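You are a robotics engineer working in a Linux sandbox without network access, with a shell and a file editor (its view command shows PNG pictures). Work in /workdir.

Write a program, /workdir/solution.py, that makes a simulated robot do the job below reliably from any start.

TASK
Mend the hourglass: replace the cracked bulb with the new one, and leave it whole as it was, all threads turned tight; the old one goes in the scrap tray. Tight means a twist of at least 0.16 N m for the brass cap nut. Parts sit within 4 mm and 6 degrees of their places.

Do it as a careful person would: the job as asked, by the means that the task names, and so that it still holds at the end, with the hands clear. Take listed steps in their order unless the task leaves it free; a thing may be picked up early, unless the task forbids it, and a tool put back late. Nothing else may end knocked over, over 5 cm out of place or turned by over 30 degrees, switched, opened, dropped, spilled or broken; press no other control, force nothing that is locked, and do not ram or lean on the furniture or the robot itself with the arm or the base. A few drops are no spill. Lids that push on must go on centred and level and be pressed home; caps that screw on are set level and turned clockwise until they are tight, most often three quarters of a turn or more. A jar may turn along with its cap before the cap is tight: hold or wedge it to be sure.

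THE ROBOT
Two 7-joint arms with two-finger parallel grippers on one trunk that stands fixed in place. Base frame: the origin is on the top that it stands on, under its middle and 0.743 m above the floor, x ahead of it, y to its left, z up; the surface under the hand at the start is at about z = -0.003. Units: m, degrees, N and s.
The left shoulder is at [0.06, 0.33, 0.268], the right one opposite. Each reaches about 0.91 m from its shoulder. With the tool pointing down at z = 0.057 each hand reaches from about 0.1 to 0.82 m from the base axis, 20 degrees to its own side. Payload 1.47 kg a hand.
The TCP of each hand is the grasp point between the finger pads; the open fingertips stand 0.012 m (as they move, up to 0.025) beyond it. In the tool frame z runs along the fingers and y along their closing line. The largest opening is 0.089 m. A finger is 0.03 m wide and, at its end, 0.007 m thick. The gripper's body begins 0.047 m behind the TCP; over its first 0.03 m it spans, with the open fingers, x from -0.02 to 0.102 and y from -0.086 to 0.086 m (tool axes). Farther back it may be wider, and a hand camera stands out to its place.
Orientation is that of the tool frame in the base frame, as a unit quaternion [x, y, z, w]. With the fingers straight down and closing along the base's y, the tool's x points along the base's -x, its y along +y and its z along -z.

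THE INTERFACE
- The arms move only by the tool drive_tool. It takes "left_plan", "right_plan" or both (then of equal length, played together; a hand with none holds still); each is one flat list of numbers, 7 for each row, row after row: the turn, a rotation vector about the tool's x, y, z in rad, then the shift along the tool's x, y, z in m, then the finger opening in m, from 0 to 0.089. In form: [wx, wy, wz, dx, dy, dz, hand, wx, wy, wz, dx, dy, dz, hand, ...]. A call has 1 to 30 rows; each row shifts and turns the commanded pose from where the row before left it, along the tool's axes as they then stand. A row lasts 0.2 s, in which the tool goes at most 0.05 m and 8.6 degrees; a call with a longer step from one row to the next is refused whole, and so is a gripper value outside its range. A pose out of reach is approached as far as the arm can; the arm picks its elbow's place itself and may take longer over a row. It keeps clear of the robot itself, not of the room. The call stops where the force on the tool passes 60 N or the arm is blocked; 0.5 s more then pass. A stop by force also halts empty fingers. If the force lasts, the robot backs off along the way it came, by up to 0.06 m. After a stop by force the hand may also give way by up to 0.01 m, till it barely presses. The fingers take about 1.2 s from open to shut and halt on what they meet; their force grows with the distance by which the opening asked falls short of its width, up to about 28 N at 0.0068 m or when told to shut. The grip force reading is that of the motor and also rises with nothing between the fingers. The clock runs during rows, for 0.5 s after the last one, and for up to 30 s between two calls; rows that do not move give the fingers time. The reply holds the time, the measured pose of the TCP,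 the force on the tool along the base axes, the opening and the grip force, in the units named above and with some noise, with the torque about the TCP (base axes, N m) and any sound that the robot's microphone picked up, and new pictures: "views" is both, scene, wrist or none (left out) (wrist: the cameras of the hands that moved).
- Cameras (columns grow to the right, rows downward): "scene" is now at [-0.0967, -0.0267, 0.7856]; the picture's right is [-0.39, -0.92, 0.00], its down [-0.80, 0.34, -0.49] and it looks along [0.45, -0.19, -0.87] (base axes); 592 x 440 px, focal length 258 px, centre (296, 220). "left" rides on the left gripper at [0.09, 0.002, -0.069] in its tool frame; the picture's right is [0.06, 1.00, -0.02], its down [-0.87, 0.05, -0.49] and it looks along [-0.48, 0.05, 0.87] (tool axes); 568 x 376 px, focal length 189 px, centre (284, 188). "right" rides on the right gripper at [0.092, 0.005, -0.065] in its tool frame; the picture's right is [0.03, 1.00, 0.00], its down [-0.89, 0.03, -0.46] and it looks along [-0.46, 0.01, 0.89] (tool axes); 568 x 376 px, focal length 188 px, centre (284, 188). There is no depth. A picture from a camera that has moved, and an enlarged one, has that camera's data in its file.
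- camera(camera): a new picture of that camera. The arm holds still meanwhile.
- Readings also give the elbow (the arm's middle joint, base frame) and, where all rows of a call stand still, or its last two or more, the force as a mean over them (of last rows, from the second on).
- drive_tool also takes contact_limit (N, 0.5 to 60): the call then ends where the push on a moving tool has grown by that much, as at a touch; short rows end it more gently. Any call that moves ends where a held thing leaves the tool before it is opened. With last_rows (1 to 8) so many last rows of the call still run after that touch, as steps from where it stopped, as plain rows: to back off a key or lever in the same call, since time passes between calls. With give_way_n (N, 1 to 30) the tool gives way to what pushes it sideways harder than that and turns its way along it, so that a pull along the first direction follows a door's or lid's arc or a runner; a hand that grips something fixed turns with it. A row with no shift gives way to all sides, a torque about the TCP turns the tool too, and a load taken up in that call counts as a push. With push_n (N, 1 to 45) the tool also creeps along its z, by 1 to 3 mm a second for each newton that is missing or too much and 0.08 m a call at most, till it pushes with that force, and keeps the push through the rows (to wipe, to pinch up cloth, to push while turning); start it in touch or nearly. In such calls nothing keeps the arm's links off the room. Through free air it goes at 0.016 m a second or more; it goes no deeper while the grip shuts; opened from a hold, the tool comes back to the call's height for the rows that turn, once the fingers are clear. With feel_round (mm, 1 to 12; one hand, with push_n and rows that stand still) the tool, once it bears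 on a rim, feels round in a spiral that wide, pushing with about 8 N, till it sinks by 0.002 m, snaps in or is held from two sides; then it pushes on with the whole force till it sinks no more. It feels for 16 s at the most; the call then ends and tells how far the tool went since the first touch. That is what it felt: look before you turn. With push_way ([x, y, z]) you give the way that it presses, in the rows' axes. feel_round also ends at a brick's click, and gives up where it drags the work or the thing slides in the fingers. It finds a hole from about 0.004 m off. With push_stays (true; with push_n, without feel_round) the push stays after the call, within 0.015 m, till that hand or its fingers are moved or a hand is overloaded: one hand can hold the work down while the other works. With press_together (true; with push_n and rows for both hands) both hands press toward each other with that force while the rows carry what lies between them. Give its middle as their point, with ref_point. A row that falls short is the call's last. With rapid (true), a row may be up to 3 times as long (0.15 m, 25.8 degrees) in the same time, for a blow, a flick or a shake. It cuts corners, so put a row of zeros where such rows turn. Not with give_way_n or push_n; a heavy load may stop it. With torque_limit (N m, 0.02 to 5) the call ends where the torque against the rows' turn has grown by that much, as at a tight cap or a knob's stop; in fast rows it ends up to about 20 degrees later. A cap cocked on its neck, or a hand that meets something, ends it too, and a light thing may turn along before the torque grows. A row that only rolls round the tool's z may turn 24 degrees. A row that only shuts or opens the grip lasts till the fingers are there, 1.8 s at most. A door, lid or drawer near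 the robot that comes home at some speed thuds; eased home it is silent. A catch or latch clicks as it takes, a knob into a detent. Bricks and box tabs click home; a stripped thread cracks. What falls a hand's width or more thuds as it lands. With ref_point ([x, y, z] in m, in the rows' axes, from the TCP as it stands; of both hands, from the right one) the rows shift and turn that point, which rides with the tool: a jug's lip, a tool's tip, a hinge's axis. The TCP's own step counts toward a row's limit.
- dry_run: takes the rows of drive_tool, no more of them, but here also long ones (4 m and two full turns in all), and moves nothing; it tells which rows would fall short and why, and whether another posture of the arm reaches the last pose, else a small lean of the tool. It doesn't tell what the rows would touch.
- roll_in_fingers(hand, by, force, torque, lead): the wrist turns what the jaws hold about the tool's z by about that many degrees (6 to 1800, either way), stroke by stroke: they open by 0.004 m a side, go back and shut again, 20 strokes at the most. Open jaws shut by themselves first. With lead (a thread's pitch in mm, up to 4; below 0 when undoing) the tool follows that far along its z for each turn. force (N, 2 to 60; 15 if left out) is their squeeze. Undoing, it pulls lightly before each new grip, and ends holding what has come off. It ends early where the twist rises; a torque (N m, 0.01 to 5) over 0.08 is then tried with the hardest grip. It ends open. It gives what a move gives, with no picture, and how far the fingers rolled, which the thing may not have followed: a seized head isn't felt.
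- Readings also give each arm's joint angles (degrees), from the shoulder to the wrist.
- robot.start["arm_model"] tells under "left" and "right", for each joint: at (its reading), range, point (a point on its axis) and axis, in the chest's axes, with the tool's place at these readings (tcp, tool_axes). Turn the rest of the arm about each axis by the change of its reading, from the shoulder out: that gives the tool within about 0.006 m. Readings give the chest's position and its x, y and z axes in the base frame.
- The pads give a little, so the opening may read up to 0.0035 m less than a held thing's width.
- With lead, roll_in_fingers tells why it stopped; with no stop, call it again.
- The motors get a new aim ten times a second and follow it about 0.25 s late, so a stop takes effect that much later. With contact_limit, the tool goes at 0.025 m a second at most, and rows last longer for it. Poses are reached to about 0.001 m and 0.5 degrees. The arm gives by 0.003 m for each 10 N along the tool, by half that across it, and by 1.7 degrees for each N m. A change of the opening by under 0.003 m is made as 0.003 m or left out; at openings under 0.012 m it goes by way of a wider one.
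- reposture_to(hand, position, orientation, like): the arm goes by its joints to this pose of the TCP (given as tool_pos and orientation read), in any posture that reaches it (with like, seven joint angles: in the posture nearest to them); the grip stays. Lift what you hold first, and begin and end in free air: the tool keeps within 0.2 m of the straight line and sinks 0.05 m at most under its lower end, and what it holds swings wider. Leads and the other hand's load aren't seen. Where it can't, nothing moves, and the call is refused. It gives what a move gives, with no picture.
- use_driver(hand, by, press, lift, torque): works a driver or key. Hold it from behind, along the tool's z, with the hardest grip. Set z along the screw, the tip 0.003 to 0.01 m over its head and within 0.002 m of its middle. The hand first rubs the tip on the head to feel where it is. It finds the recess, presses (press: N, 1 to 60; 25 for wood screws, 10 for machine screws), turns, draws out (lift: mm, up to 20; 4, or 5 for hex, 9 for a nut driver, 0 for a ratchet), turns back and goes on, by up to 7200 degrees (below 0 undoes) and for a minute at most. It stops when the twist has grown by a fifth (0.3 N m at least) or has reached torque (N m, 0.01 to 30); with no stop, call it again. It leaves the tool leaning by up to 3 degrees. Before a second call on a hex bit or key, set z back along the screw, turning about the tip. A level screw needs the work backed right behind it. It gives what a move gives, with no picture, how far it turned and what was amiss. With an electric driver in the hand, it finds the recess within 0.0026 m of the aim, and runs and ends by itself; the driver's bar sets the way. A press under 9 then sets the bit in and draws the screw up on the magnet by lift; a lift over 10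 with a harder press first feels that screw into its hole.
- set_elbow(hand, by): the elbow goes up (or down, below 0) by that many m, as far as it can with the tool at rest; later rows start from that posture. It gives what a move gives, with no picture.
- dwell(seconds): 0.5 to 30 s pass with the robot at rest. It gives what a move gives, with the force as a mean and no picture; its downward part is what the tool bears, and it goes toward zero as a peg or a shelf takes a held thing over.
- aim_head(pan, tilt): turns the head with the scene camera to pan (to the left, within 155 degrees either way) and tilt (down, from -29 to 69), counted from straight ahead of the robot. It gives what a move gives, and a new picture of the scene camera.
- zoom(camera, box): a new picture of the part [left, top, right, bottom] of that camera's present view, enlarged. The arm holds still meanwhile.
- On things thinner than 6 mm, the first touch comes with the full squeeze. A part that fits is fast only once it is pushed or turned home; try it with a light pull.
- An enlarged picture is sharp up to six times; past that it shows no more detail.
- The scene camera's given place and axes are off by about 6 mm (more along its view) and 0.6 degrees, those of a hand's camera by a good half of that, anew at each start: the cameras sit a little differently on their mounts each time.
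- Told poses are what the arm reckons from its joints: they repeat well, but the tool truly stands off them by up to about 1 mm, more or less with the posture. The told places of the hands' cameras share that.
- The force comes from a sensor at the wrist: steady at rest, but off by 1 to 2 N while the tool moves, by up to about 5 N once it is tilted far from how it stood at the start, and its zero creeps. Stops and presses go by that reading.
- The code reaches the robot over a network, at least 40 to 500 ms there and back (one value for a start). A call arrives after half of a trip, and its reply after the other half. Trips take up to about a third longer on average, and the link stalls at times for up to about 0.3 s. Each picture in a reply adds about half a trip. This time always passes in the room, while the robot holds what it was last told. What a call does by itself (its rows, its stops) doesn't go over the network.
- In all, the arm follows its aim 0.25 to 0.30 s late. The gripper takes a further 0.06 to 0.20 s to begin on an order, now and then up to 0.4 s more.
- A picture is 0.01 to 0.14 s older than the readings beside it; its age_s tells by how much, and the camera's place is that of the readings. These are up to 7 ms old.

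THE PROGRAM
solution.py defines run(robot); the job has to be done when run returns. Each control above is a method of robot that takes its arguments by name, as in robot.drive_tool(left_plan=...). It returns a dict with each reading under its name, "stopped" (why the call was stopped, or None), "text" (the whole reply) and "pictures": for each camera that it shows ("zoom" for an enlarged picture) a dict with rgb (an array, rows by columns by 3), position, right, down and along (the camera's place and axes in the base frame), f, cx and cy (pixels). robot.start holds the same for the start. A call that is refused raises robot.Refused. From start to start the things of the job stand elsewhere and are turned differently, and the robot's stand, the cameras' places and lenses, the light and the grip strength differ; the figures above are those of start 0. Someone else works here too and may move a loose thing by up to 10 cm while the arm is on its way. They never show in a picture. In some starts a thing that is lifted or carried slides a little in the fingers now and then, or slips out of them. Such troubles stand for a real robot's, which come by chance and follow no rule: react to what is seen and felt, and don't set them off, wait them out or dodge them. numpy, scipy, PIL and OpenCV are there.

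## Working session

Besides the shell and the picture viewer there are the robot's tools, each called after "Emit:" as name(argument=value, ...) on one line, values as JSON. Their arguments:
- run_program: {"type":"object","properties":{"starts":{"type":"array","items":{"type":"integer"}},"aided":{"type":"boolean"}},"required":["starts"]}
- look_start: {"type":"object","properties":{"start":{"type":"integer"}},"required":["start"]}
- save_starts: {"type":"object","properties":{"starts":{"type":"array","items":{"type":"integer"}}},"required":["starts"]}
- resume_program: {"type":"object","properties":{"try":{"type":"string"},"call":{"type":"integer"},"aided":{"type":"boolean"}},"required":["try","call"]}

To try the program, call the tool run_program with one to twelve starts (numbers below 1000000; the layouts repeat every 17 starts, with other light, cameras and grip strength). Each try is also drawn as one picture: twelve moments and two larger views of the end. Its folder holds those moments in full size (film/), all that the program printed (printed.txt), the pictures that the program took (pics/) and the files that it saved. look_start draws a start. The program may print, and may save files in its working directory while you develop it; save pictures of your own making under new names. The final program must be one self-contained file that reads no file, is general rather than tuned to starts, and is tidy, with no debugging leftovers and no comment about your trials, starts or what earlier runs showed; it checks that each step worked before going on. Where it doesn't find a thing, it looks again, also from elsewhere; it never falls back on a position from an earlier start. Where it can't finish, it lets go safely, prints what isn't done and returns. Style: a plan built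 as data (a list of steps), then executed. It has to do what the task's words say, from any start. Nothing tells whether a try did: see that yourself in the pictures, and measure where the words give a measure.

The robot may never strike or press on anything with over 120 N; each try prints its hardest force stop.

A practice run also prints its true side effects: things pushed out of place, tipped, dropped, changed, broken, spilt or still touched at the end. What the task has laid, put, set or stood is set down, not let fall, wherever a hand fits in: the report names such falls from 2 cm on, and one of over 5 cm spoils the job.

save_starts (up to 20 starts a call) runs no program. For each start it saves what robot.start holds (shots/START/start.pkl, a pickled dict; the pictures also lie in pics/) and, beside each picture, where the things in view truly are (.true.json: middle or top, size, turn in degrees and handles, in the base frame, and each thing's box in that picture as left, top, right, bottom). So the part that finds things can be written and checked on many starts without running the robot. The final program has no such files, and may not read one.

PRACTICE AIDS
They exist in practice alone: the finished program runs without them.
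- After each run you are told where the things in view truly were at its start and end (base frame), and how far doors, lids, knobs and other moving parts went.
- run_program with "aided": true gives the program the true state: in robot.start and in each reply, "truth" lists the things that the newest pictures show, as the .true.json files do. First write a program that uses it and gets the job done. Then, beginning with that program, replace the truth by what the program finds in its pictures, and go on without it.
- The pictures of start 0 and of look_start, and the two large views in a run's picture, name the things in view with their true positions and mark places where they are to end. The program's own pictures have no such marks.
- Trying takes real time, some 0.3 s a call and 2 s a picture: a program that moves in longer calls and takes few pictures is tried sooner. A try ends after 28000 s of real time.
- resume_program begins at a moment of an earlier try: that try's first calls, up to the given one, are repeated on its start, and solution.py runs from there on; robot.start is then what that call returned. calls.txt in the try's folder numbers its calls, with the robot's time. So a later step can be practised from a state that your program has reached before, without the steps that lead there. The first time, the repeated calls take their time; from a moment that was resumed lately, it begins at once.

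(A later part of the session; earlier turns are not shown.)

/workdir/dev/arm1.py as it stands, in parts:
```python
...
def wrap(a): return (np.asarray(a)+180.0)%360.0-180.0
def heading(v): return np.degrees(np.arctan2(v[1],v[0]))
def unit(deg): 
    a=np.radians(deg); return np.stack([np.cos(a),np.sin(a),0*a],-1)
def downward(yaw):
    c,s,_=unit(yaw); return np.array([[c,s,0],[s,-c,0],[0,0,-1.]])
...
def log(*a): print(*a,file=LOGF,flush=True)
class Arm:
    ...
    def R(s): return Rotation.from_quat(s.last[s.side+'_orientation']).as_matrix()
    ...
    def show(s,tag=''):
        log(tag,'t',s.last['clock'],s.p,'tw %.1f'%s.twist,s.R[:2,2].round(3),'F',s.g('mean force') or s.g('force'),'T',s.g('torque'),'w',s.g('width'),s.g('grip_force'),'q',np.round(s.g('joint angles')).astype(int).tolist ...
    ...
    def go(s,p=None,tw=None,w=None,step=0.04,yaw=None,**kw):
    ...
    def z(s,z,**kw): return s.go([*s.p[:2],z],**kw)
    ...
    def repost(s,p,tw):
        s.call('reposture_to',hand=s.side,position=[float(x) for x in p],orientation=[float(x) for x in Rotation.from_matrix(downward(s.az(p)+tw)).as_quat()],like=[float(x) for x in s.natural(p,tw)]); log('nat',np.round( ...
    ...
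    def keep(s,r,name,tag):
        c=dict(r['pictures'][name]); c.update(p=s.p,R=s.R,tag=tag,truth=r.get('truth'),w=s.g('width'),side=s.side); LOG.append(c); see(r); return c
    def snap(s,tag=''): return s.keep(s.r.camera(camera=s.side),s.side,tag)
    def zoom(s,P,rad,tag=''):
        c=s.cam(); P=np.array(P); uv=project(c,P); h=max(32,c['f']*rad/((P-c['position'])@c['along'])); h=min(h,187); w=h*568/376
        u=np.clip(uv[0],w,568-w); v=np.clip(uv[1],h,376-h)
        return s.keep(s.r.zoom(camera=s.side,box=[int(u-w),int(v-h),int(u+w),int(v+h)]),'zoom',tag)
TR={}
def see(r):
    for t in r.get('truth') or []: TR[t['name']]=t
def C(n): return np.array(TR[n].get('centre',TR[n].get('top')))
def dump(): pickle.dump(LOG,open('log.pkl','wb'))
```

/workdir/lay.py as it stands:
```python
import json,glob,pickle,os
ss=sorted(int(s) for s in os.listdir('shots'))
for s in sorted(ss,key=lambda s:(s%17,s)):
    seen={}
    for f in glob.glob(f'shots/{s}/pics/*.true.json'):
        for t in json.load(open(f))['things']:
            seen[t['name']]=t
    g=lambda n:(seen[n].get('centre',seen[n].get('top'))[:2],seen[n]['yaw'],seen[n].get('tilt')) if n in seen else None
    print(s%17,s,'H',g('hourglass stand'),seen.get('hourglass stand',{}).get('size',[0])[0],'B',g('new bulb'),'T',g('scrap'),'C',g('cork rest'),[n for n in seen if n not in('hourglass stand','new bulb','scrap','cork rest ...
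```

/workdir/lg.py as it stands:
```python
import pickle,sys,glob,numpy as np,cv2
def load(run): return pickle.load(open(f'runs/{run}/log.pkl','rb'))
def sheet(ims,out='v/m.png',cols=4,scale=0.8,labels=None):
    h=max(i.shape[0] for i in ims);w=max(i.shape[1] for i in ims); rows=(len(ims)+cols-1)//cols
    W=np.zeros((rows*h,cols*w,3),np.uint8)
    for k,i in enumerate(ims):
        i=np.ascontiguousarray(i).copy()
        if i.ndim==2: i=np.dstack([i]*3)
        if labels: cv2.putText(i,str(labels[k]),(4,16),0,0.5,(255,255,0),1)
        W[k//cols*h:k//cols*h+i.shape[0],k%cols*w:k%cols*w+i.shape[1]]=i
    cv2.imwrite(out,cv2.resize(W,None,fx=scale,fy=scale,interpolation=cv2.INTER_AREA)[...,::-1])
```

```bash
cd /workdir && cat solution.py && python3 lay.py | awk '!s[$1]++'
```

```text
import numpy as np, cv2, pickle, time
from scipy.spatial.transform import Rotation

def wrap(a): return (np.asarray(a)+180.0)%360.0-180.0
def heading(v): return np.degrees(np.arctan2(v[1],v[0]))
def unit(deg): 
    a=np.radians(deg); return np.stack([np.cos(a),np.sin(a),0*a],-1)
def downward(yaw):
    c,s,_=unit(yaw); return np.array([[c,s,0],[s,-c,0],[0,0,-1.]])
UP=np.array([0,0,1.])
def project(c,P):
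    d=np.asarray(P)-c['position']; z=d@c['along']
    return np.stack([c['cx']+c['f']*(d@c['right'])/z,c['cy']+c['f']*(d@c['down'])/z],-1)
LOG=[]; LOGF=open('log.txt','w')
def log(*a): print(*a,file=LOGF,flush=True)
class Arm:
    def __init__(s,robot,side):
        s.r=robot;s.side=side;s.last=robot.start;s.w=0.089
        s.shoulder=np.array([0.06,0.33 if side=='left' else -0.33,0.268]); s.sg=1 if side=='right' else -1
        c=robot.camera(camera=side)['pictures'][side]
        s.cp=s.R.T@(c['position']-s.p); s.cR=s.R.T@np.array([c['right'],c['down'],c['along']]).T; s.f=c['f']
    @property
    def p(s): return np.array(s.last[s.side+'_tool_pos'])
    @property
    def R(s): return Rotation.from_quat(s.last[s.side+'_orientation']).as_matrix()
    @property
    def yaw(s): return heading(s.R[:,0])
    def az(s,p): return heading(np.array(p)[:2]-s.shoulder[:2])
    @property
    def twist(s): return float(wrap(s.yaw-s.az(s.p)))
    def g(s,k): return s.last.get(s.side+'_'+k)
    def show(s,tag=''):
        log(tag,'t',s.last['clock'],s.p,'tw %.1f'%s.twist,s.R[:2,2].round(3),'F',s.g('mean force') or s.g('force'),'T',s.g('torque'),'w',s.g('width'),s.g('grip_force'),'q',np.round(s.g('joint angles')).astype(int).tolist(),str(s.last['stopped'])[:150],{k:v for k,v in s.last.items() if not k.startswith(('left','right','chest','head','truth','clock','text','pict','stopped','arm_m'))})
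    def call(s,name,**kw):
        s.last=getattr(s.r,name)(**kw)
        if s.last['stopped'] or 'sound' in s.last['text']: s.show('   !')
        return s.last
    def rows(s,rows,**kw):
        for i in range(0,len(rows),30):
            s.call('drive_tool',**{s.side+'_plan':[float(x) for r in rows[i:i+30] for x in r]},**kw)
            if s.last['stopped']: break
        return s.last['stopped']
    def follow(s,poses,still=0,**kw):
        p0,R0=s.p,s.R; rows=[]
        for p,R in poses:
            rows.append([*np.round(Rotation.from_matrix(R0.T@R).as_rotvec(),7),*np.round(R0.T@(p-p0),7),s.w]); p0,R0=p,R
        return s.rows(rows+[[0]*6+[s.w]]*still,**kw)
    def go(s,p=None,tw=None,w=None,step=0.04,yaw=None,**kw):
        p0=s.p; p=p0 if p is None else np.array(p,float); t0=s.twist
        if w is not None: s.w=w
        if tw is None: tw=float(wrap((s.yaw if yaw is None else yaw)-s.az(p)))
        a0,a1=s.az(p0),s.az(p); r0,r1=[np.linalg.norm((q-s.shoulder)[:2]) for q in (p0,p)]
        L=np.sqrt((np.radians(a1-a0)*max(r0,r1))**2+(r1-r0)**2+(p-p0)[2]**2)
        n=int(max(1,np.ceil(L/step),np.ceil(abs(a1-a0)/8)))
        turn=a1+tw-a0-t0; part=np.clip(turn,-8.2*n,8.2*n); poses=[]
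        for f in np.arange(1,n+1)/n:
            q=s.shoulder+unit(a0+(a1-a0)*f)*(r0+(r1-r0)*f); q[2]=p0[2]+(p-p0)[2]*f
            poses.append((q,downward(a0+t0+part*f)))
        m=int(np.ceil(abs(turn-part)/23.9))
        poses+=[(q,downward(a0+t0+part+(turn-part)*(i+1)/m)) for i in range(m)]
        return s.follow(poses,**kw)
    def z(s,z,**kw): return s.go([*s.p[:2],z],**kw)
    def grip(s,w):
        s.w=w; return s.rows([[0]*6+[w]]*2)
    def natural(s,p,tw):
        d=np.array(p)-s.shoulder; h=np.hypot(*d[:2])-0.076; v=d[2]+0.247; D=np.hypot(h,v); a,b=0.2977,0.3512
        lean=np.degrees(np.arctan2(h,v)-np.arccos((a*a+D*D-b*b)/(2*a*D)))-10.16
        bend=180-np.degrees(np.arccos((a*a+b*b-D*D)/(2*a*b)))+22.9
        return [s.sg*s.az(p),lean,0,bend,0,180-lean-bend,-s.sg*tw]
    def repost(s,p,tw):
        s.call('reposture_to',hand=s.side,position=[float(x) for x in p],orientation=[float(x) for x in Rotation.from_matrix(downward(s.az(p)+tw)).as_quat()],like=[float(x) for x in s.natural(p,tw)]); log('nat',np.round(s.natural(p,tw))); s.show('repost')
    def cam(s):
        A=s.R@s.cR
        return dict(position=s.p+s.R@s.cp,right=A[:,0],down=A[:,1],along=A[:,2],f=s.f,cx=284.,cy=188.)
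    def keep(s,r,name,tag):
        c=dict(r['pictures'][name]); c.update(p=s.p,R=s.R,tag=tag,truth=r.get('truth'),w=s.g('width'),side=s.side); LOG.append(c); see(r); return c
    def snap(s,tag=''): return s.keep(s.r.camera(camera=s.side),s.side,tag)
    def zoom(s,P,rad,tag=''):
        c=s.cam(); P=np.array(P); uv=project(c,P); h=max(32,c['f']*rad/((P-c['position'])@c['along'])); h=min(h,187); w=h*568/376
        u=np.clip(uv[0],w,568-w); v=np.clip(uv[1],h,376-h)
        return s.keep(s.r.zoom(camera=s.side,box=[int(u-w),int(v-h),int(u+w),int(v+h)]),'zoom',tag)
TR={}
def see(r):
    for t in r.get('truth') or []: TR[t['name']]=t
def C(n): return np.array(TR[n].get('centre',TR[n].get('top')))
def dump(): pickle.dump(LOG,open('log.pkl','wb'))
def run(robot):
    try: main(robot)
    finally: dump()
def main(robot):
    robot.start.update(robot.dwell(seconds=0.5)); a=Arm(robot,'left'); a.snap('x'); a.keep(robot.camera(camera='scene'),'scene','x')
    s=0.129/0.136; z0=-0.005; H=C('hourglass stand')
    def at(P,h): return np.array([P[0],P[1],z0+h*s])
    def views(P,h,rads,tag,tws=(-90,0,90)):
        for tw in tws:
            a.go(P+UP*h,tw)
            for r in rads: a.zoom(P,r,tag) if r else a.snap(tag)
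    def tr(*ns):
        a.snap('x'); log('   ',[(n,TR[n]['centre'],TR[n]['yaw'],TR[n]['tilt']) for n in ns])
    ys=[TR['hourglass stand']['yaw']+90+180+120*k for k in range(3)]; y=min(ys,key=lambda y:abs(wrap(y-a.az(H)))); tw=float(wrap(y-a.az(H)))
    a.go(at(H,0.22),tw,w=0.05); a.go(at(H,0.148)+UP*0.026,tw,contact_limit=3); a.go(at(H,0.148)+UP*0.026,tw);a.grip(0); a.show('ringgrip'); a.zoom(a.p-UP*0.02,0.03,'ringgrip')
    a.z(a.p[2]+0.015,contact_limit=5,step=0.003,still=2); a.show('ringlift'); a.z(0.23); a.zoom(a.p-UP*0.02,0.03,'ringheld'); tr('cork collar','cracked bulb')
    Q=np.array([0.16,0.09,z0]); a.go([*Q[:2],0.23],-60); a.z(z0+0.036); a.zoom(a.p-UP*0.02,0.03,'ringheld2');a.z(z0+0.015,contact_limit=2,step=0.002); a.grip(0.05); a.z(z0+0.08); a.zoom(Q+UP*0.01,0.03,'ringpark'); a.snap('ringpark'); a.z(0.25); tr('cork collar')
    a.w=0.066; views(at(H,0.156),0.08,[0.075,0.02],'oldbulb',(tw+90,tw))
    a.go(at(H,0.128),tw,contact_limit=4); a.go(at(H,0.128),tw); a.show('around'); a.snap('around'); a.grip(0); a.show('bulbgrip'); a.snap('bulbgrip'); tr('cracked bulb')
    a.z(a.p[2]+0.015,contact_limit=8,step=0.003,still=2); a.show('bulblift'); a.z(at(H,0.128)[2]+0.175,still=3); a.show('up'); a.zoom(a.p-UP*0.03,0.05,'bulbheld'); tr('cracked bulb')
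    T=np.array([0.204,0.521,0]); a.go([*T[:2],a.p[2]],0); a.z(0.12); a.zoom(a.p-UP*0.03,0.05,'bulbheld2'); tr('cracked bulb'); a.z(0.08,contact_limit=2,step=0.002); a.grip(0.07); a.z(0.24); a.snap('intray'); tr('cracked bulb')
    views(at(H,0.025),0.2,[0.075,0.025],'socket',(tw+120,tw))
    B=C('new bulb'); views(at(B,0.136),0.1,[0.075,0.02],'newbulb',(-90,0,90))
    a.go(at(B,0.108),90,contact_limit=4); a.go(at(B,0.108),90); a.grip(0); a.show('newgrip'); a.zoom(a.p-UP*0.03,0.05,'newgrip'); tr('new bulb')
    a.z(at(H,0.128)[2]+0.175,still=3); a.show('up'); a.zoom(a.p-UP*0.03,0.05,'newheld'); tr('new bulb')
    a.go([*H[:2],a.p[2]],tw); a.go(at(H,0.128)+UP*0.015,tw); a.go(at(H,0.128)+UP*0.012,tw); a.zoom(a.p-UP*0.03,0.05,'newover'); a.zoom(at(H,0.04),0.03,'newover'); tr('new bulb')
    a.z(a.p[2]-0.02,contact_limit=4,step=0.002); a.grip(0.066); tr('new bulb','hourglass stand'); a.z(0.24); a.zoom(at(H,0.156),0.075,'newin'); a.zoom(at(H,0.156),0.02,'newin')
    a.go([*Q[:2],0.23],-60,w=0.05); a.z(z0+0.035); a.go(Q+UP*0.026,-60); a.grip(0); a.z(0.23); B=C('new bulb'); a.go([*B[:2],0.23],tw); a.go(at(B,0.16)+UP*0.026,tw); a.z(a.p[2]-0.02,contact_limit=4,step=0.002); a.grip(0.05); a.z(0.25); a.zoom(at(H,0.156),0.03,'ringon'); tr('new bulb','cork collar')
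    P=np.array([0.299,-0.082,z0]); ys=[-113+270+120*k for k in range(3)]; yp=min(ys,key=lambda y:abs(wrap(y-a.az(P))))
    a.go([*P[:2],0.25],yaw=yp); a.z(0.06); a.go(at(P,0.012)+UP*0.028,yaw=yp); a.grip(0); a.z(0.25); a.go([*H[:2],0.25],tw); a.go(at(H,0.195)+UP*0.028,tw); a.snap('plateover'); tr('walnut top plate','hourglass stand')
    for k in range(3): a.zoom(at(H,0.19)+0.052*s*unit(TR['hourglass stand']['yaw']+90+120*k),0.01,'hole')
    a.z(a.p[2]-0.03,contact_limit=5,step=0.002); a.grip(0.045); a.z(0.25); a.zoom(at(H,0.17),0.075,'plateon'); tr('walnut top plate','hourglass stand')
    N=np.array([0.37,0.019,z0]); a.go([*N[:2],0.25],0,w=0.035); a.z(0.04); a.go(N+UP*0.0265); a.grip(0); a.z(0.24)
    n=C('hourglass stand')+0.052*s*unit(TR['hourglass stand']['yaw']+90); a.go([*n[:2],0.24],156); a.go(at(n,0.182)+UP*0.0265,156); a.z(a.p[2]-0.01,contact_limit=3,step=0.001); a.zoom(a.p-UP*0.02,0.02,'nuton')
    def nut(): a.snap('x'); log([(t['centre'],t['yaw'],t['tilt']) for t in LOG[-1]['truth'] if t['name']=='brass cap nut' and t['centre'][2]>0.1])
    nut(); d=np.radians(23.9)
    a.rows([[0,0,0,0,0,0.001,0],[0]*7,[0]*7]); a.show('press')
    for j in range(4):
        a.rows([[0,0,d,0,0,0.001*d/6.28,0]]*3+[[0]*7]*2); a.show('turn'); nut()
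    z=a.p[2]; a.z(z+0.005,contact_limit=4,step=0.001); a.show('pull'); nut(); a.z(z)
0 0 H ([0.311, -0.408], -111.0, 0) 0.139 B ([0.336, -0.179], 14.0, 0) T ([0.243, 0.127], -71.0, None) C ([0.252, -0.048], -81.0, 0) []
1 1 H ([0.237, -0.2], -133.0, 0) 0.126 B ([0.378, -0.035], -2.0, 0) T ([0.288, 0.203], -109.0, None) C ([0.308, -0.03], -81.0, 0) []
2 2 H ([0.323, -0.112], -99.0, 0) 0.141 B ([0.167, 0.083], -36.0, 0) T ([0.303, 0.28], -91.0, None) C ([0.333, 0.101], -52.0, 180) []
3 3 H ([0.332, -0.125], -64.0, 0) 0.147 B ([0.234, 0.064], -127.0, 0) T ([0.269, 0.446], -91.0, None) C None []
4 4 H None 0 B None T None C None []
5 5 H ([0.227, -0.201], -92.0, 0) 0.137 B ([0.264, -0.041], -114.0, 0) T ([0.314, 0.29], -109.0, None) C ([0.319, 0.092], -102.0, 0) []
6 6 H ([0.162, 0.108], -69.0, 0) 0.138 B ([0.328, 0.286], 122.0, 0) T ([0.28, 0.475], -90.0, None) C ([0.313, 0.204], -88.0, 0) []
7 7 H ([0.288, 0.044], -69.0, 0) 0.139 B ([0.358, 0.288], 169.0, 0) T ([0.238, 0.472], -85.0, None) C ([0.247, 0.248], 89.0, 180) []
8 8 H ([0.159, -0.041], -125.0, 0) 0.132 B ([0.103, 0.127], -158.0, 0) T ([0.237, 0.463], -82.0, None) C ([0.235, 0.285], -62.0, 0) []
9 9 H ([0.188, -0.239], -87.0, 0) 0.129 B ([0.323, -0.168], -95.0, 0) T ([0.264, 0.217], -99.0, None) C ([0.319, -0.025], -134.0, 180) []
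10 10 H ([0.321, -0.139], -66.0, 0) 0.145 B ([0.258, 0.085], 100.0, 0) T ([0.297, 0.377], -80.0, None) C ([0.31, 0.176], -116.0, 0) []
11 11 H ([0.359, -0.049], -79.0, 0) 0.14 B ([0.4, 0.176], 154.0, 0) T ([0.301, 0.346], -75.0, None) C ([0.301, 0.167], -92.0, 180) []
12 12 H ([0.21, -0.053], -139.0, 0) 0.136 B ([0.395, 0.128], -61.0, 0) T ([0.292, 0.404], -84.0, None) C ([0.298, 0.18], -90.0, 0) []
13 13 H ([0.282, -0.145], -146.0, 0) 0.136 B ([0.115, -0.048], 4.0, 0) T ([0.267, 0.211], -108.0, None) C ([0.323, 0.012], -117.0, 0) []
14 14 H ([0.316, 0.166], -58.0, 0) 0.129 B ([0.336, 0.278], -79.0, 0) T None C None []
15 15 H ([0.213, -0.026], -77.0, 0) 0.145 B ([0.145, 0.095], -67.0, 0) T ([0.249, 0.442], -88.0, None) C ([0.238, 0.256], -75.0, 0) []
16 16 H ([0.235, -0.276], -119.0, 0) 0.13 B ([0.41, -0.196], 150.0, 0) T ([0.293, 0.162], -108.0, None) C ([0.264, 0.001], -107.0, 0) []
```

```bash
cd /workdir && python3 -c "
from lg import *
ims=[];lab=[]
for s in (0,1,8,9,10,14):
    L=load(f'008_start{s}')
    for c in L:
        if c['tag'] in('survey','survey_scene'): ims.append(c['rgb']);lab.append(f'{s} {c[\"tag\"]} {c[\"side\"]}')
sheet(ims[:9],cols=3,scale=1,labels=lab); print(len(ims))
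"; ls runs/008_start14 runs/009_start14
```

```text
18
runs/008_start14:
calls.txt
film
film.png
log.pkl
log.txt
pics
printed.txt
solution.py

runs/009_start14:
calls.txt
film
film.png
log.pkl
log.txt
pics
printed.txt
solution.py
```

View /workdir/v/m.png

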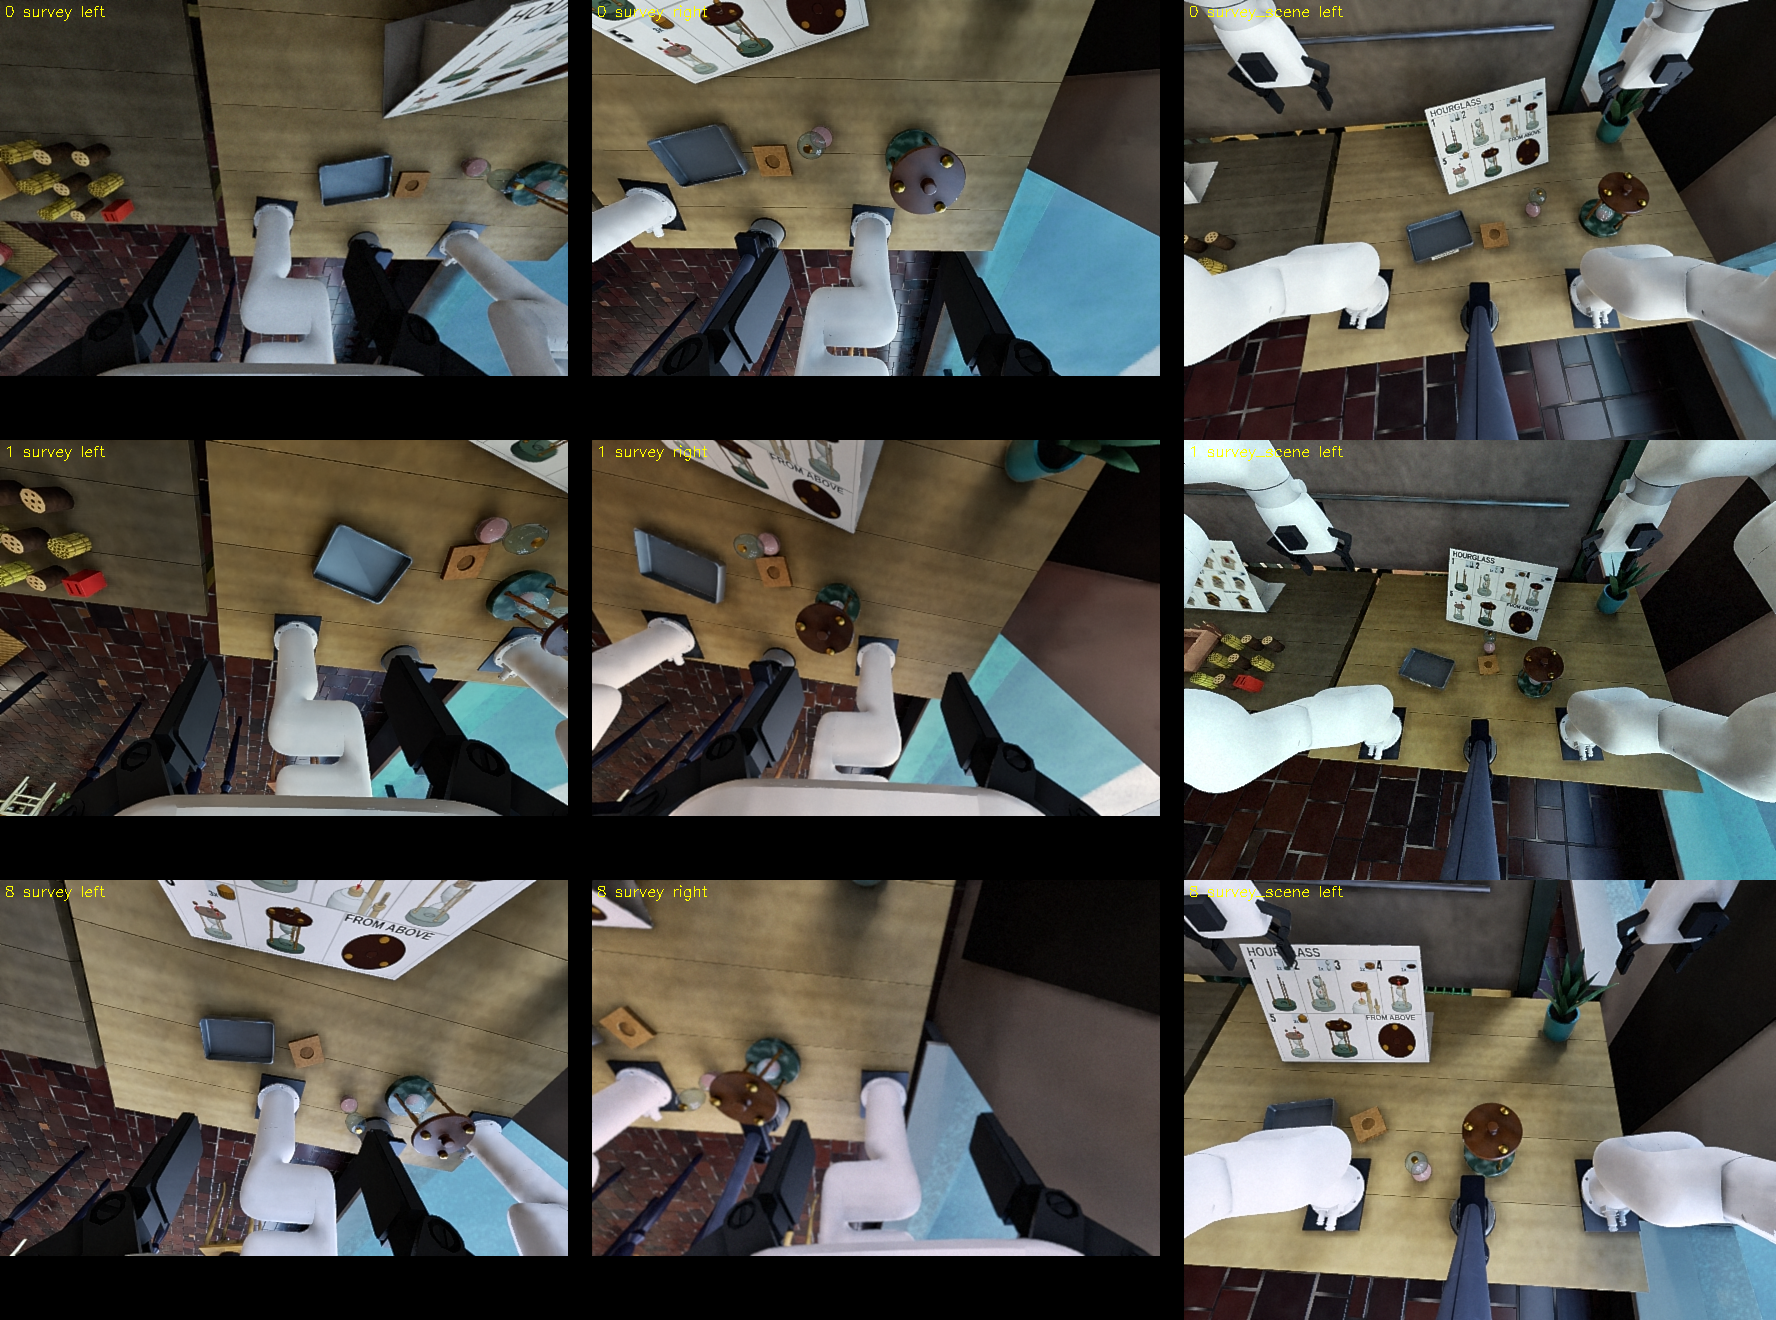

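```bash
cd /workdir && python3 -c "
from lg import *
L=load('009_start14'); print([(i,c['tag']) for i,c in enumerate(L)])
sel=[c for c in L if c['tag']!='x']
sheet([c['rgb'] for c in sel],cols=6,scale=0.55,labels=[c['tag'] for c in sel])
L=load('008_start14'); print([(i,c['tag']) for i,c in enumerate(L)])
"
```

```text
[(0, 'x'), (1, 'x'), (2, 'ringgrip'), (3, 'ringheld'), (4, 'x'), (5, 'ringheld2'), (6, 'ringpark'), (7, 'ringpark'), (8, 'x'), (9, 'oldbulb'), (10, 'oldbulb'), (11, 'oldbulb'), (12, 'oldbulb'), (13, 'around'), (14, 'bulbgrip'), (15, 'x'), (16, 'bulbheld'), (17, 'x'), (18, 'bulbheld2'), (19, 'x'), (20, 'intray'), (21, 'x'), (22, 'socket'), (23, 'socket'), (24, 'socket'), (25, 'socket'), (26, 'newbulb'), (27, 'newbulb'), (28, 'newbulb'), (29, 'newbulb'), (30, 'newbulb'), (31, 'newbulb'), (32, 'newgrip'), (33, 'x'), (34, 'newheld'), (35, 'x'), (36, 'newover'), (37, 'newover'), (38, 'x'), (39, 'x'), (40, 'newin'), (41, 'newin'), (42, 'ringon'), (43, 'x'), (44, 'plateover'), (45, 'x'), (46, 'hole'), (47, 'hole'), (48, 'hole'), (49, 'plateon'), (50, 'x'), (51, 'nuton'), (52, 'x'), (53, 'x'), (54, 'x'), (55, 'x'), (56, 'x'), (57, 'x')]
[(0, 'survey'), (1, 'survey'), (2, 'room'), (3, 'survey_scene'), (4, 'topfar'), (5, 'top'), (6, 'top'), (7, 'top'), (8, 'top'), (9, 'x'), (10, 'nut'), (11, 'nutoff'), (12, 'nutheld'), (13, 'stud'), (14, 'nutheld2'), (15, 'nutpark'), (16, 'nutpark'), (17, 'x'), (18, 'nut'), (19, 'nutoff'), (20, 'nutheld'), (21, 'stud'), (22, 'nutheld2'), (23, 'nutpark'), (24, 'nutpark'), (25, 'x'), (26, 'nut'), (27, 'nutoff'), (28, 'nutheld'), (29, 'stud'), (30, 'nutheld2'), (31, 'nutpark'), (32, 'nutpark'), (33, 'x'), (34, 'studs'), (35, 'studs'), (36, 'studs'), (37, 'plategrip'), (38, 'plateheld'), (39, 'plateheld2'), (40, 'platepark'), (41, 'platepark'),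 (42, 'platepark'), (43, 'ring'), (44, 'ring'), (45, 'ring'), (46, 'ring'), (47, 'ring'), (48, 'ring')]
```

View /workdir/v/m.png

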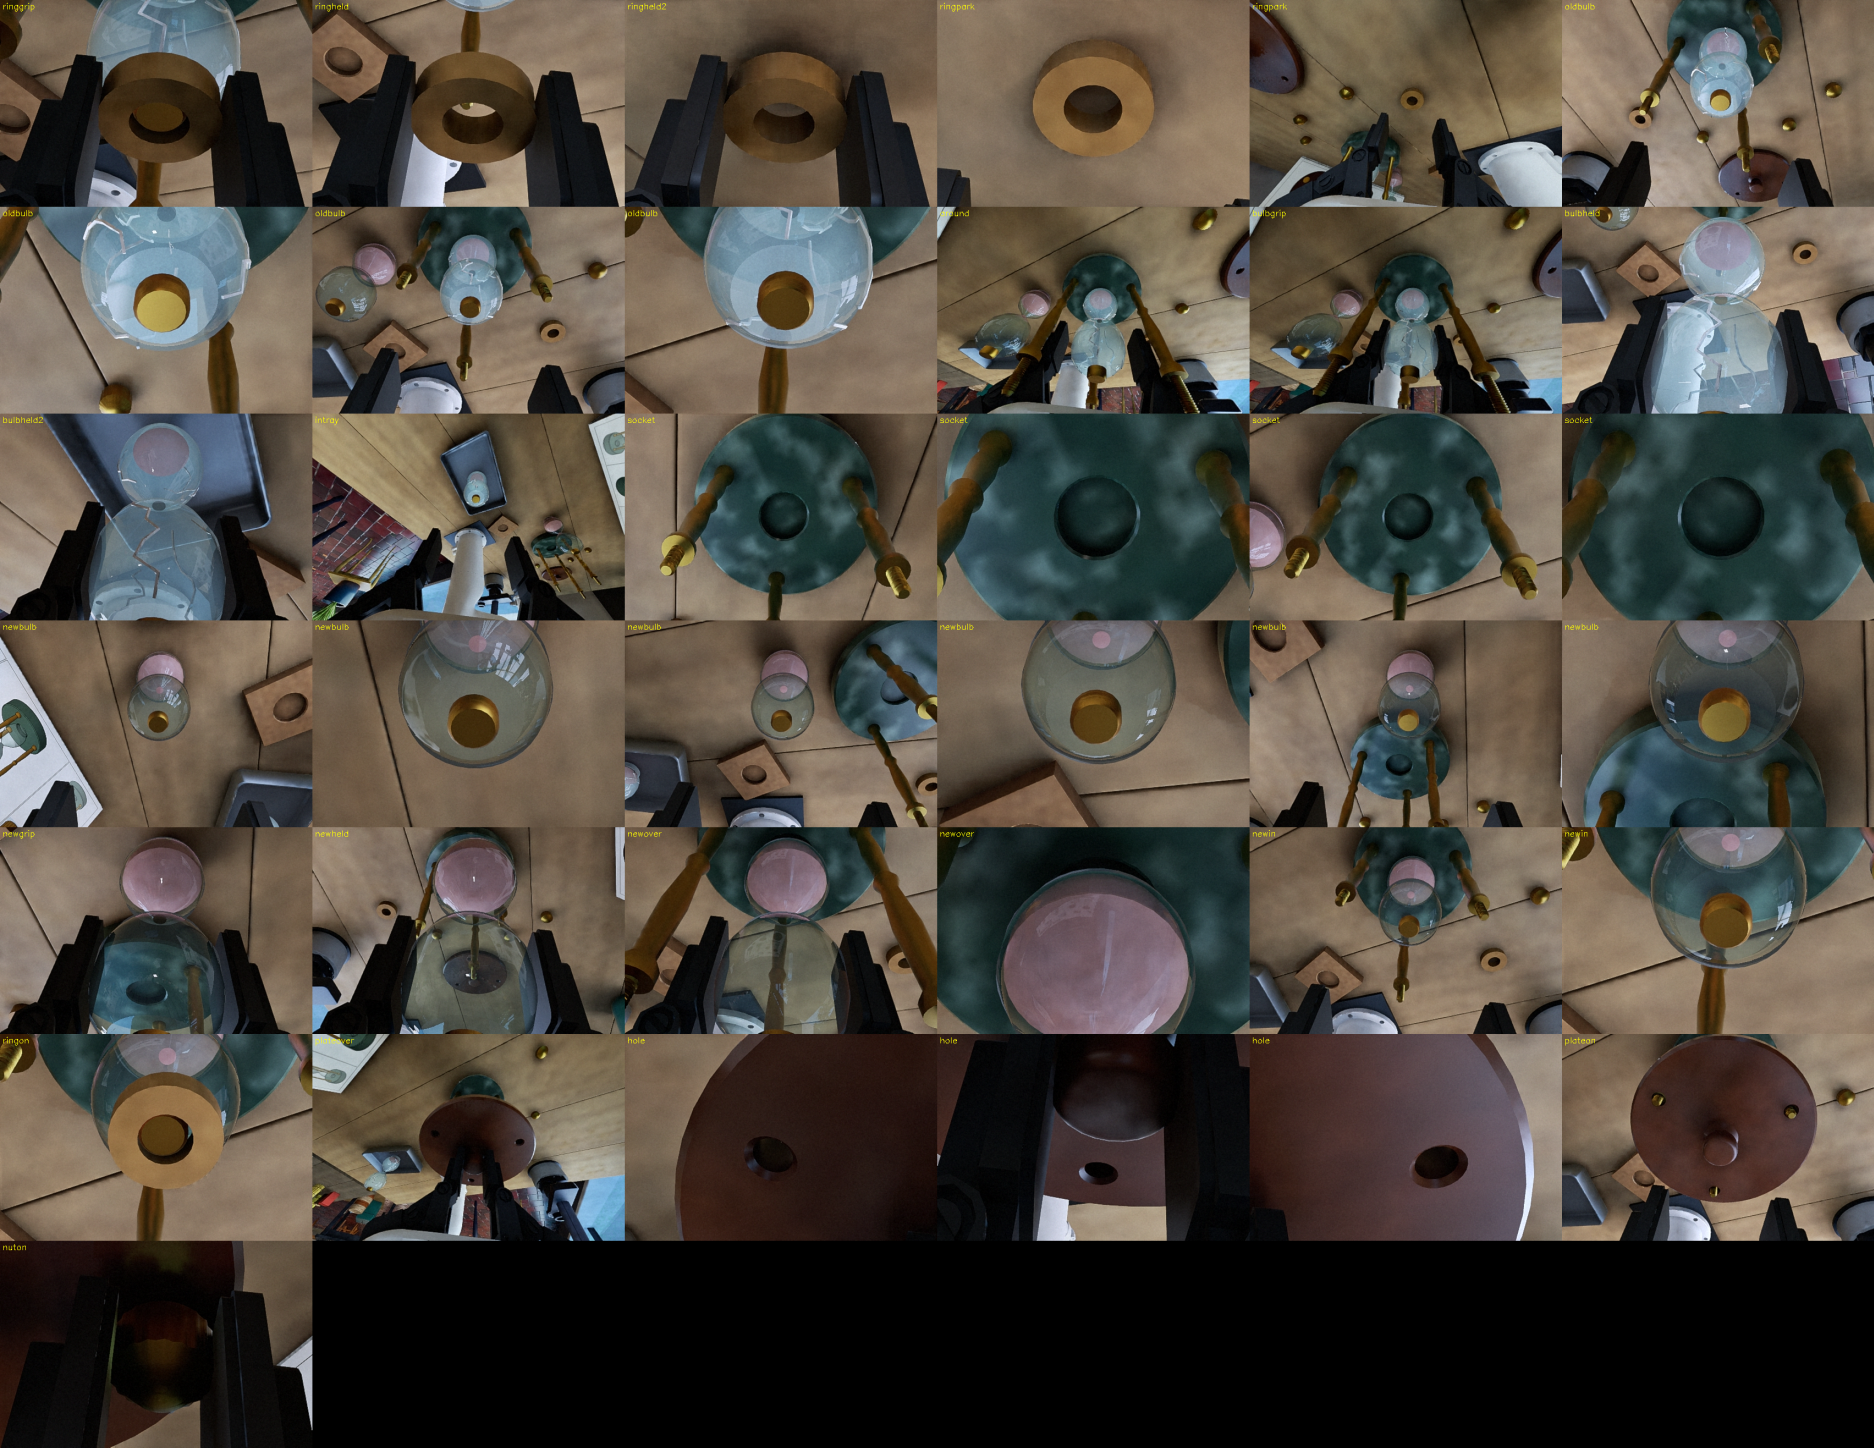

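```bash
cd /workdir && python3 -c "
import pickle,numpy as np,json,glob
d=pickle.load(open('shots/0/start.pkl','rb'))
print(d.keys())
for side in ('left','right'):
  m=d['arm_model'][side]
  for k,v in m.items():
    if k=='joints':
        for j in v: print(j)
    else: print(k,v)
print([k for k in d['arm_model']])
for s in range(17):
    d=pickle.load(open(f'shots/{s}/start.pkl','rb')); seen={}
    for f in glob.glob(f'shots/{s}/pics/*.true.json'):
        for t in json.load(open(f))['things']: seen[t['name']]=t
    g=lambda n:(seen[n].get('centre',seen[n].get('top'))[:2],seen[n]['yaw']) if n in seen else None
    print(s,d['left_tool_pos'],d['right_tool_pos'],g('leaflet'),g('aloe plant'))
print(seen['leaflet'],seen['scrap'],seen.get('scrap tray'))
"; grep -h -i "dry" runs/*/printed.txt | head -5
```

```text
dict_keys(['stopped', 'text', 'clock', 'left_tool_pos', 'left_orientation', 'left_force', 'left_torque', 'left_width', 'left_grip_force', 'left_joint angles', 'left_elbow', 'right_tool_pos', 'right_orientation', 'right_force', 'right_torque', 'right_width', 'right_grip_force', 'right_joint angles', 'right_elbow', 'chest position', 'chest axes', 'head pan, tilt', 'pictures', 'arm_model'])
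at [54.48, -2.99, 0.98, 91.88, 0.03, 91.14, -124.56]
range [[-175.0, 175.0], [-116.0, 118.0], [-175.0, 175.0], [-3.0, 181.0], [-175.0, 175.0], [-95.0, 178.0], [-175.0, 175.0]]
point [[0.06, 0.33, 0.0], [0.06, 0.33, 0.0], [0.0511, 0.3425, 0.2926], [0.0808, 0.2993, 0.2954], [0.2741, 0.0184, 0.3795], [0.2741, 0.0184, 0.3795], [0.3172, -0.0441, 0.2825]]
axis [[0.0, 0.0, -1.0], [0.8139, 0.581, 0.0], [0.0303, -0.0425, -0.9986], [0.8237, 0.5671, 0.0009], [-0.5669, 0.8235, -0.0194], [0.8237, 0.5671, 0.0004], [0.0, -0.0007, 1.0]]
slides [False, False, False, False, False, False, False]
tcp [0.3172, -0.044, 0.1327]
tool_axes [[-1.0, 0.0002, 0.0], [0.0002, 1.0, 0.0007], [0.0, 0.0007, -1.0]]
at [-54.44, -34.33, 16.65, 118.75, 9.28, 94.4, 140.11]
range [[-175.0, 175.0], [-116.0, 118.0], [-175.0, 175.0], [-3.0, 181.0], [-175.0, 175.0], [-95.0, 178.0], [-175.0, 175.0]]
point [[0.06, -0.33, 0.0], [0.06, -0.33, 0.0], [-0.0361, -0.1956, 0.242], [0.0003, -0.2206, 0.2704], [0.266, -0.426, 0.3728], [0.266, -0.426, 0.3728], [0.3243, -0.4747, 0.2758]]
axis [[0.0, 0.0, 1.0], [0.8135, 0.5815, 0.0], [-0.328, 0.4588, 0.8258], [0.6418, 0.7497, -0.1616], [0.7655, -0.6388, 0.0766], [0.6407, 0.7678, -0.0008], [-0.0006, -0.0005, -1.0]]
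slides [False, False, False, False, False, False, False]
tcp [0.3242, -0.4748, 0.126]
tool_axes [[-1.0, -0.0008, 0.0006], [-0.0008, 1.0, -0.0005], [-0.0006, -0.0005, -1.0]]
['left', 'right']
0 [0.3173, -0.0439, 0.4006] [0.3242, -0.4749, 0.394] ([0.573, -0.045], -68.0) None
1 [0.3162, -0.0512, 0.4154] [0.3036, -0.406, 0.4103] ([0.566, -0.065], -106.0) None
2 [0.3892, 0.0423, 0.3192] [0.3352, -0.2028, 0.3708] ([0.605, 0.085], -106.0) None
3 [0.3751, 0.1121, 0.445] [0.3972, -0.296, 0.3682] ([0.578, 0.214], -94.0) ([0.628, -0.289], -91.0)
4 [0.325, 0.2178, 0.405] [0.3801, -0.0958, 0.4307] None None
5 [0.3914, -0.0128, 0.4308] [0.3263, -0.507, 0.4107] ([0.6, 0.013], -93.0) None
6 [0.397, 0.5344, 0.3659] [0.384, 0.0766, 0.3543] ([0.482, 0.275], -93.0) None
7 [0.3471, 0.3057, 0.3696] [0.3886, -0.0517, 0.3401] ([0.535, 0.27], -86.0) ([0.602, -0.261], -91.0)
8 [0.3302, 0.2106, 0.3822] [0.3727, -0.1194, 0.4288] ([0.543, 0.359], -90.0) None
9 [0.3176, -0.0437, 0.4085] [0.4219, -0.4522, 0.3486] None ([0.649, -0.503], -89.0)
10 [0.3792, 0.0997, 0.4406] [0.3358, -0.202, 0.3594] ([0.519, 0.193], -90.0) None
11 [0.3591, 0.1563, 0.3769] [0.3636, -0.1445, 0.3985] ([0.559, 0.285], -88.0) None
12 [0.3566, 0.1609, 0.4361] [0.3619, -0.1492, 0.3707] None None
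13 [0.4626, -0.0028, 0.336] [0.3041, -0.2464, 0.4403] ([0.572, 0.002], -82.0) None
14 [0.4525, 0.4807, 0.3519] [0.3918, 0.016, 0.4035] ([0.581, 0.314], -78.0) None
15 [0.3366, 0.1996, 0.3529] [0.3855, -0.0734, 0.3893] ([0.528, 0.279], -95.0) None
16 [0.3183, -0.037, 0.4129] [0.3469, -0.3932, 0.3628] ([0.527, 0.125], -101.0) ([0.578, -0.556], -96.0)
{'name': 'leaflet', 'centre': [0.527, 0.125, 0.118], 'size': [0.401, 0.184, 0.253], 'yaw': -101.0, 'tilt': 0, 'foot_top_z': [-0.009, 0.244], 'box': [255, 135, 481, 294]} {'name': 'scrap', 'top': [0.293, 0.162, -0.005], 'size': [0.179, 0.119], 'yaw': -108.0} None
```

```bash
cd /workdir && cp solution.py dev/explore9.py && cat dev/arm1.py > solution.py && cat >> solution.py <<'EOF'
def run(robot):
    try: main(robot)
    finally: dump()
def main(robot):
    see(robot.start)
    L=Arm(robot,'left'); R=Arm(robot,'right')
    for n,c in robot.start['pictures'].items():
        a=R if n=='right' else L; a.keep(robot.start,n,'start_'+n)
    for a in (L,R): a.z(0.43); L.last=R.last=a.last
    for a,p in ((L,(0.36,0.33,0.43)),(R,(0.36,-0.3,0.43)))[::1 if L.p[1]<0.3 else -1]:
        a.repost(p,0); L.last=R.last=a.last
    L.snap('s0'); R.snap('s0'); L.keep(robot.aim_head(pan=0,tilt=62),'scene','s0scene')
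    L.keep(robot.zoom(camera='scene',box=[96,70,496,367]),'zoom','s0scenezoom')
    for a in (L,R):
        p=a.p; a.go((0.34,-a.sg*0.08,0.43),0); L.last=R.last=a.last; a.snap('s1'); a.go(p,0); L.last=R.last=a.last
    pickle.dump(TR,open('tr.pkl','wb'))
    if 'hourglass stand' not in TR: return
    H=C('hourglass stand'); t=TR['hourglass stand']; s=t['size'][0]/0.136
    if not -0.3<H[1]<-0.19 and H[0]>0.17: return
    for az in (-10,-40,-70):
        R.go([*(R.shoulder+0.3*unit(az))[:2],0.45],0) if H[1]<-0.19 else 0; L.last=R.last
        if az==-10: L.go([*H[:2],0.3],90); R.last=L.last; L.show('over')
        for k in range(3):
            n=H+0.052*s*unit(t['yaw']+90+120*k); n[2]=0.2*s
            R1=downward(L.az(n)+160); R0=L.R
            rows=[[*Rotation.from_matrix(R0.T@R1).as_rotvec(),*(R0.T@(n-L.p)),0.03]]+[[0,0,np.radians(20),0,0,0,0.03]]*16
            t0=time.time(); r=robot.dry_run(left_plan=[float(x) for q in rows for x in q]); log(az,k,n.round(3),'d %.3f'%np.linalg.norm((n-R.shoulder)[:2]),'dir %.0f'%wrap(heading(R.shoulder-n)-L.az(n)),'%.1fs'%(time.time()-t0),{k:v for k,v in r.items() if k!='truth'})
        if H[1]>-0.19: break
EOF
```

```text
(no output)
```

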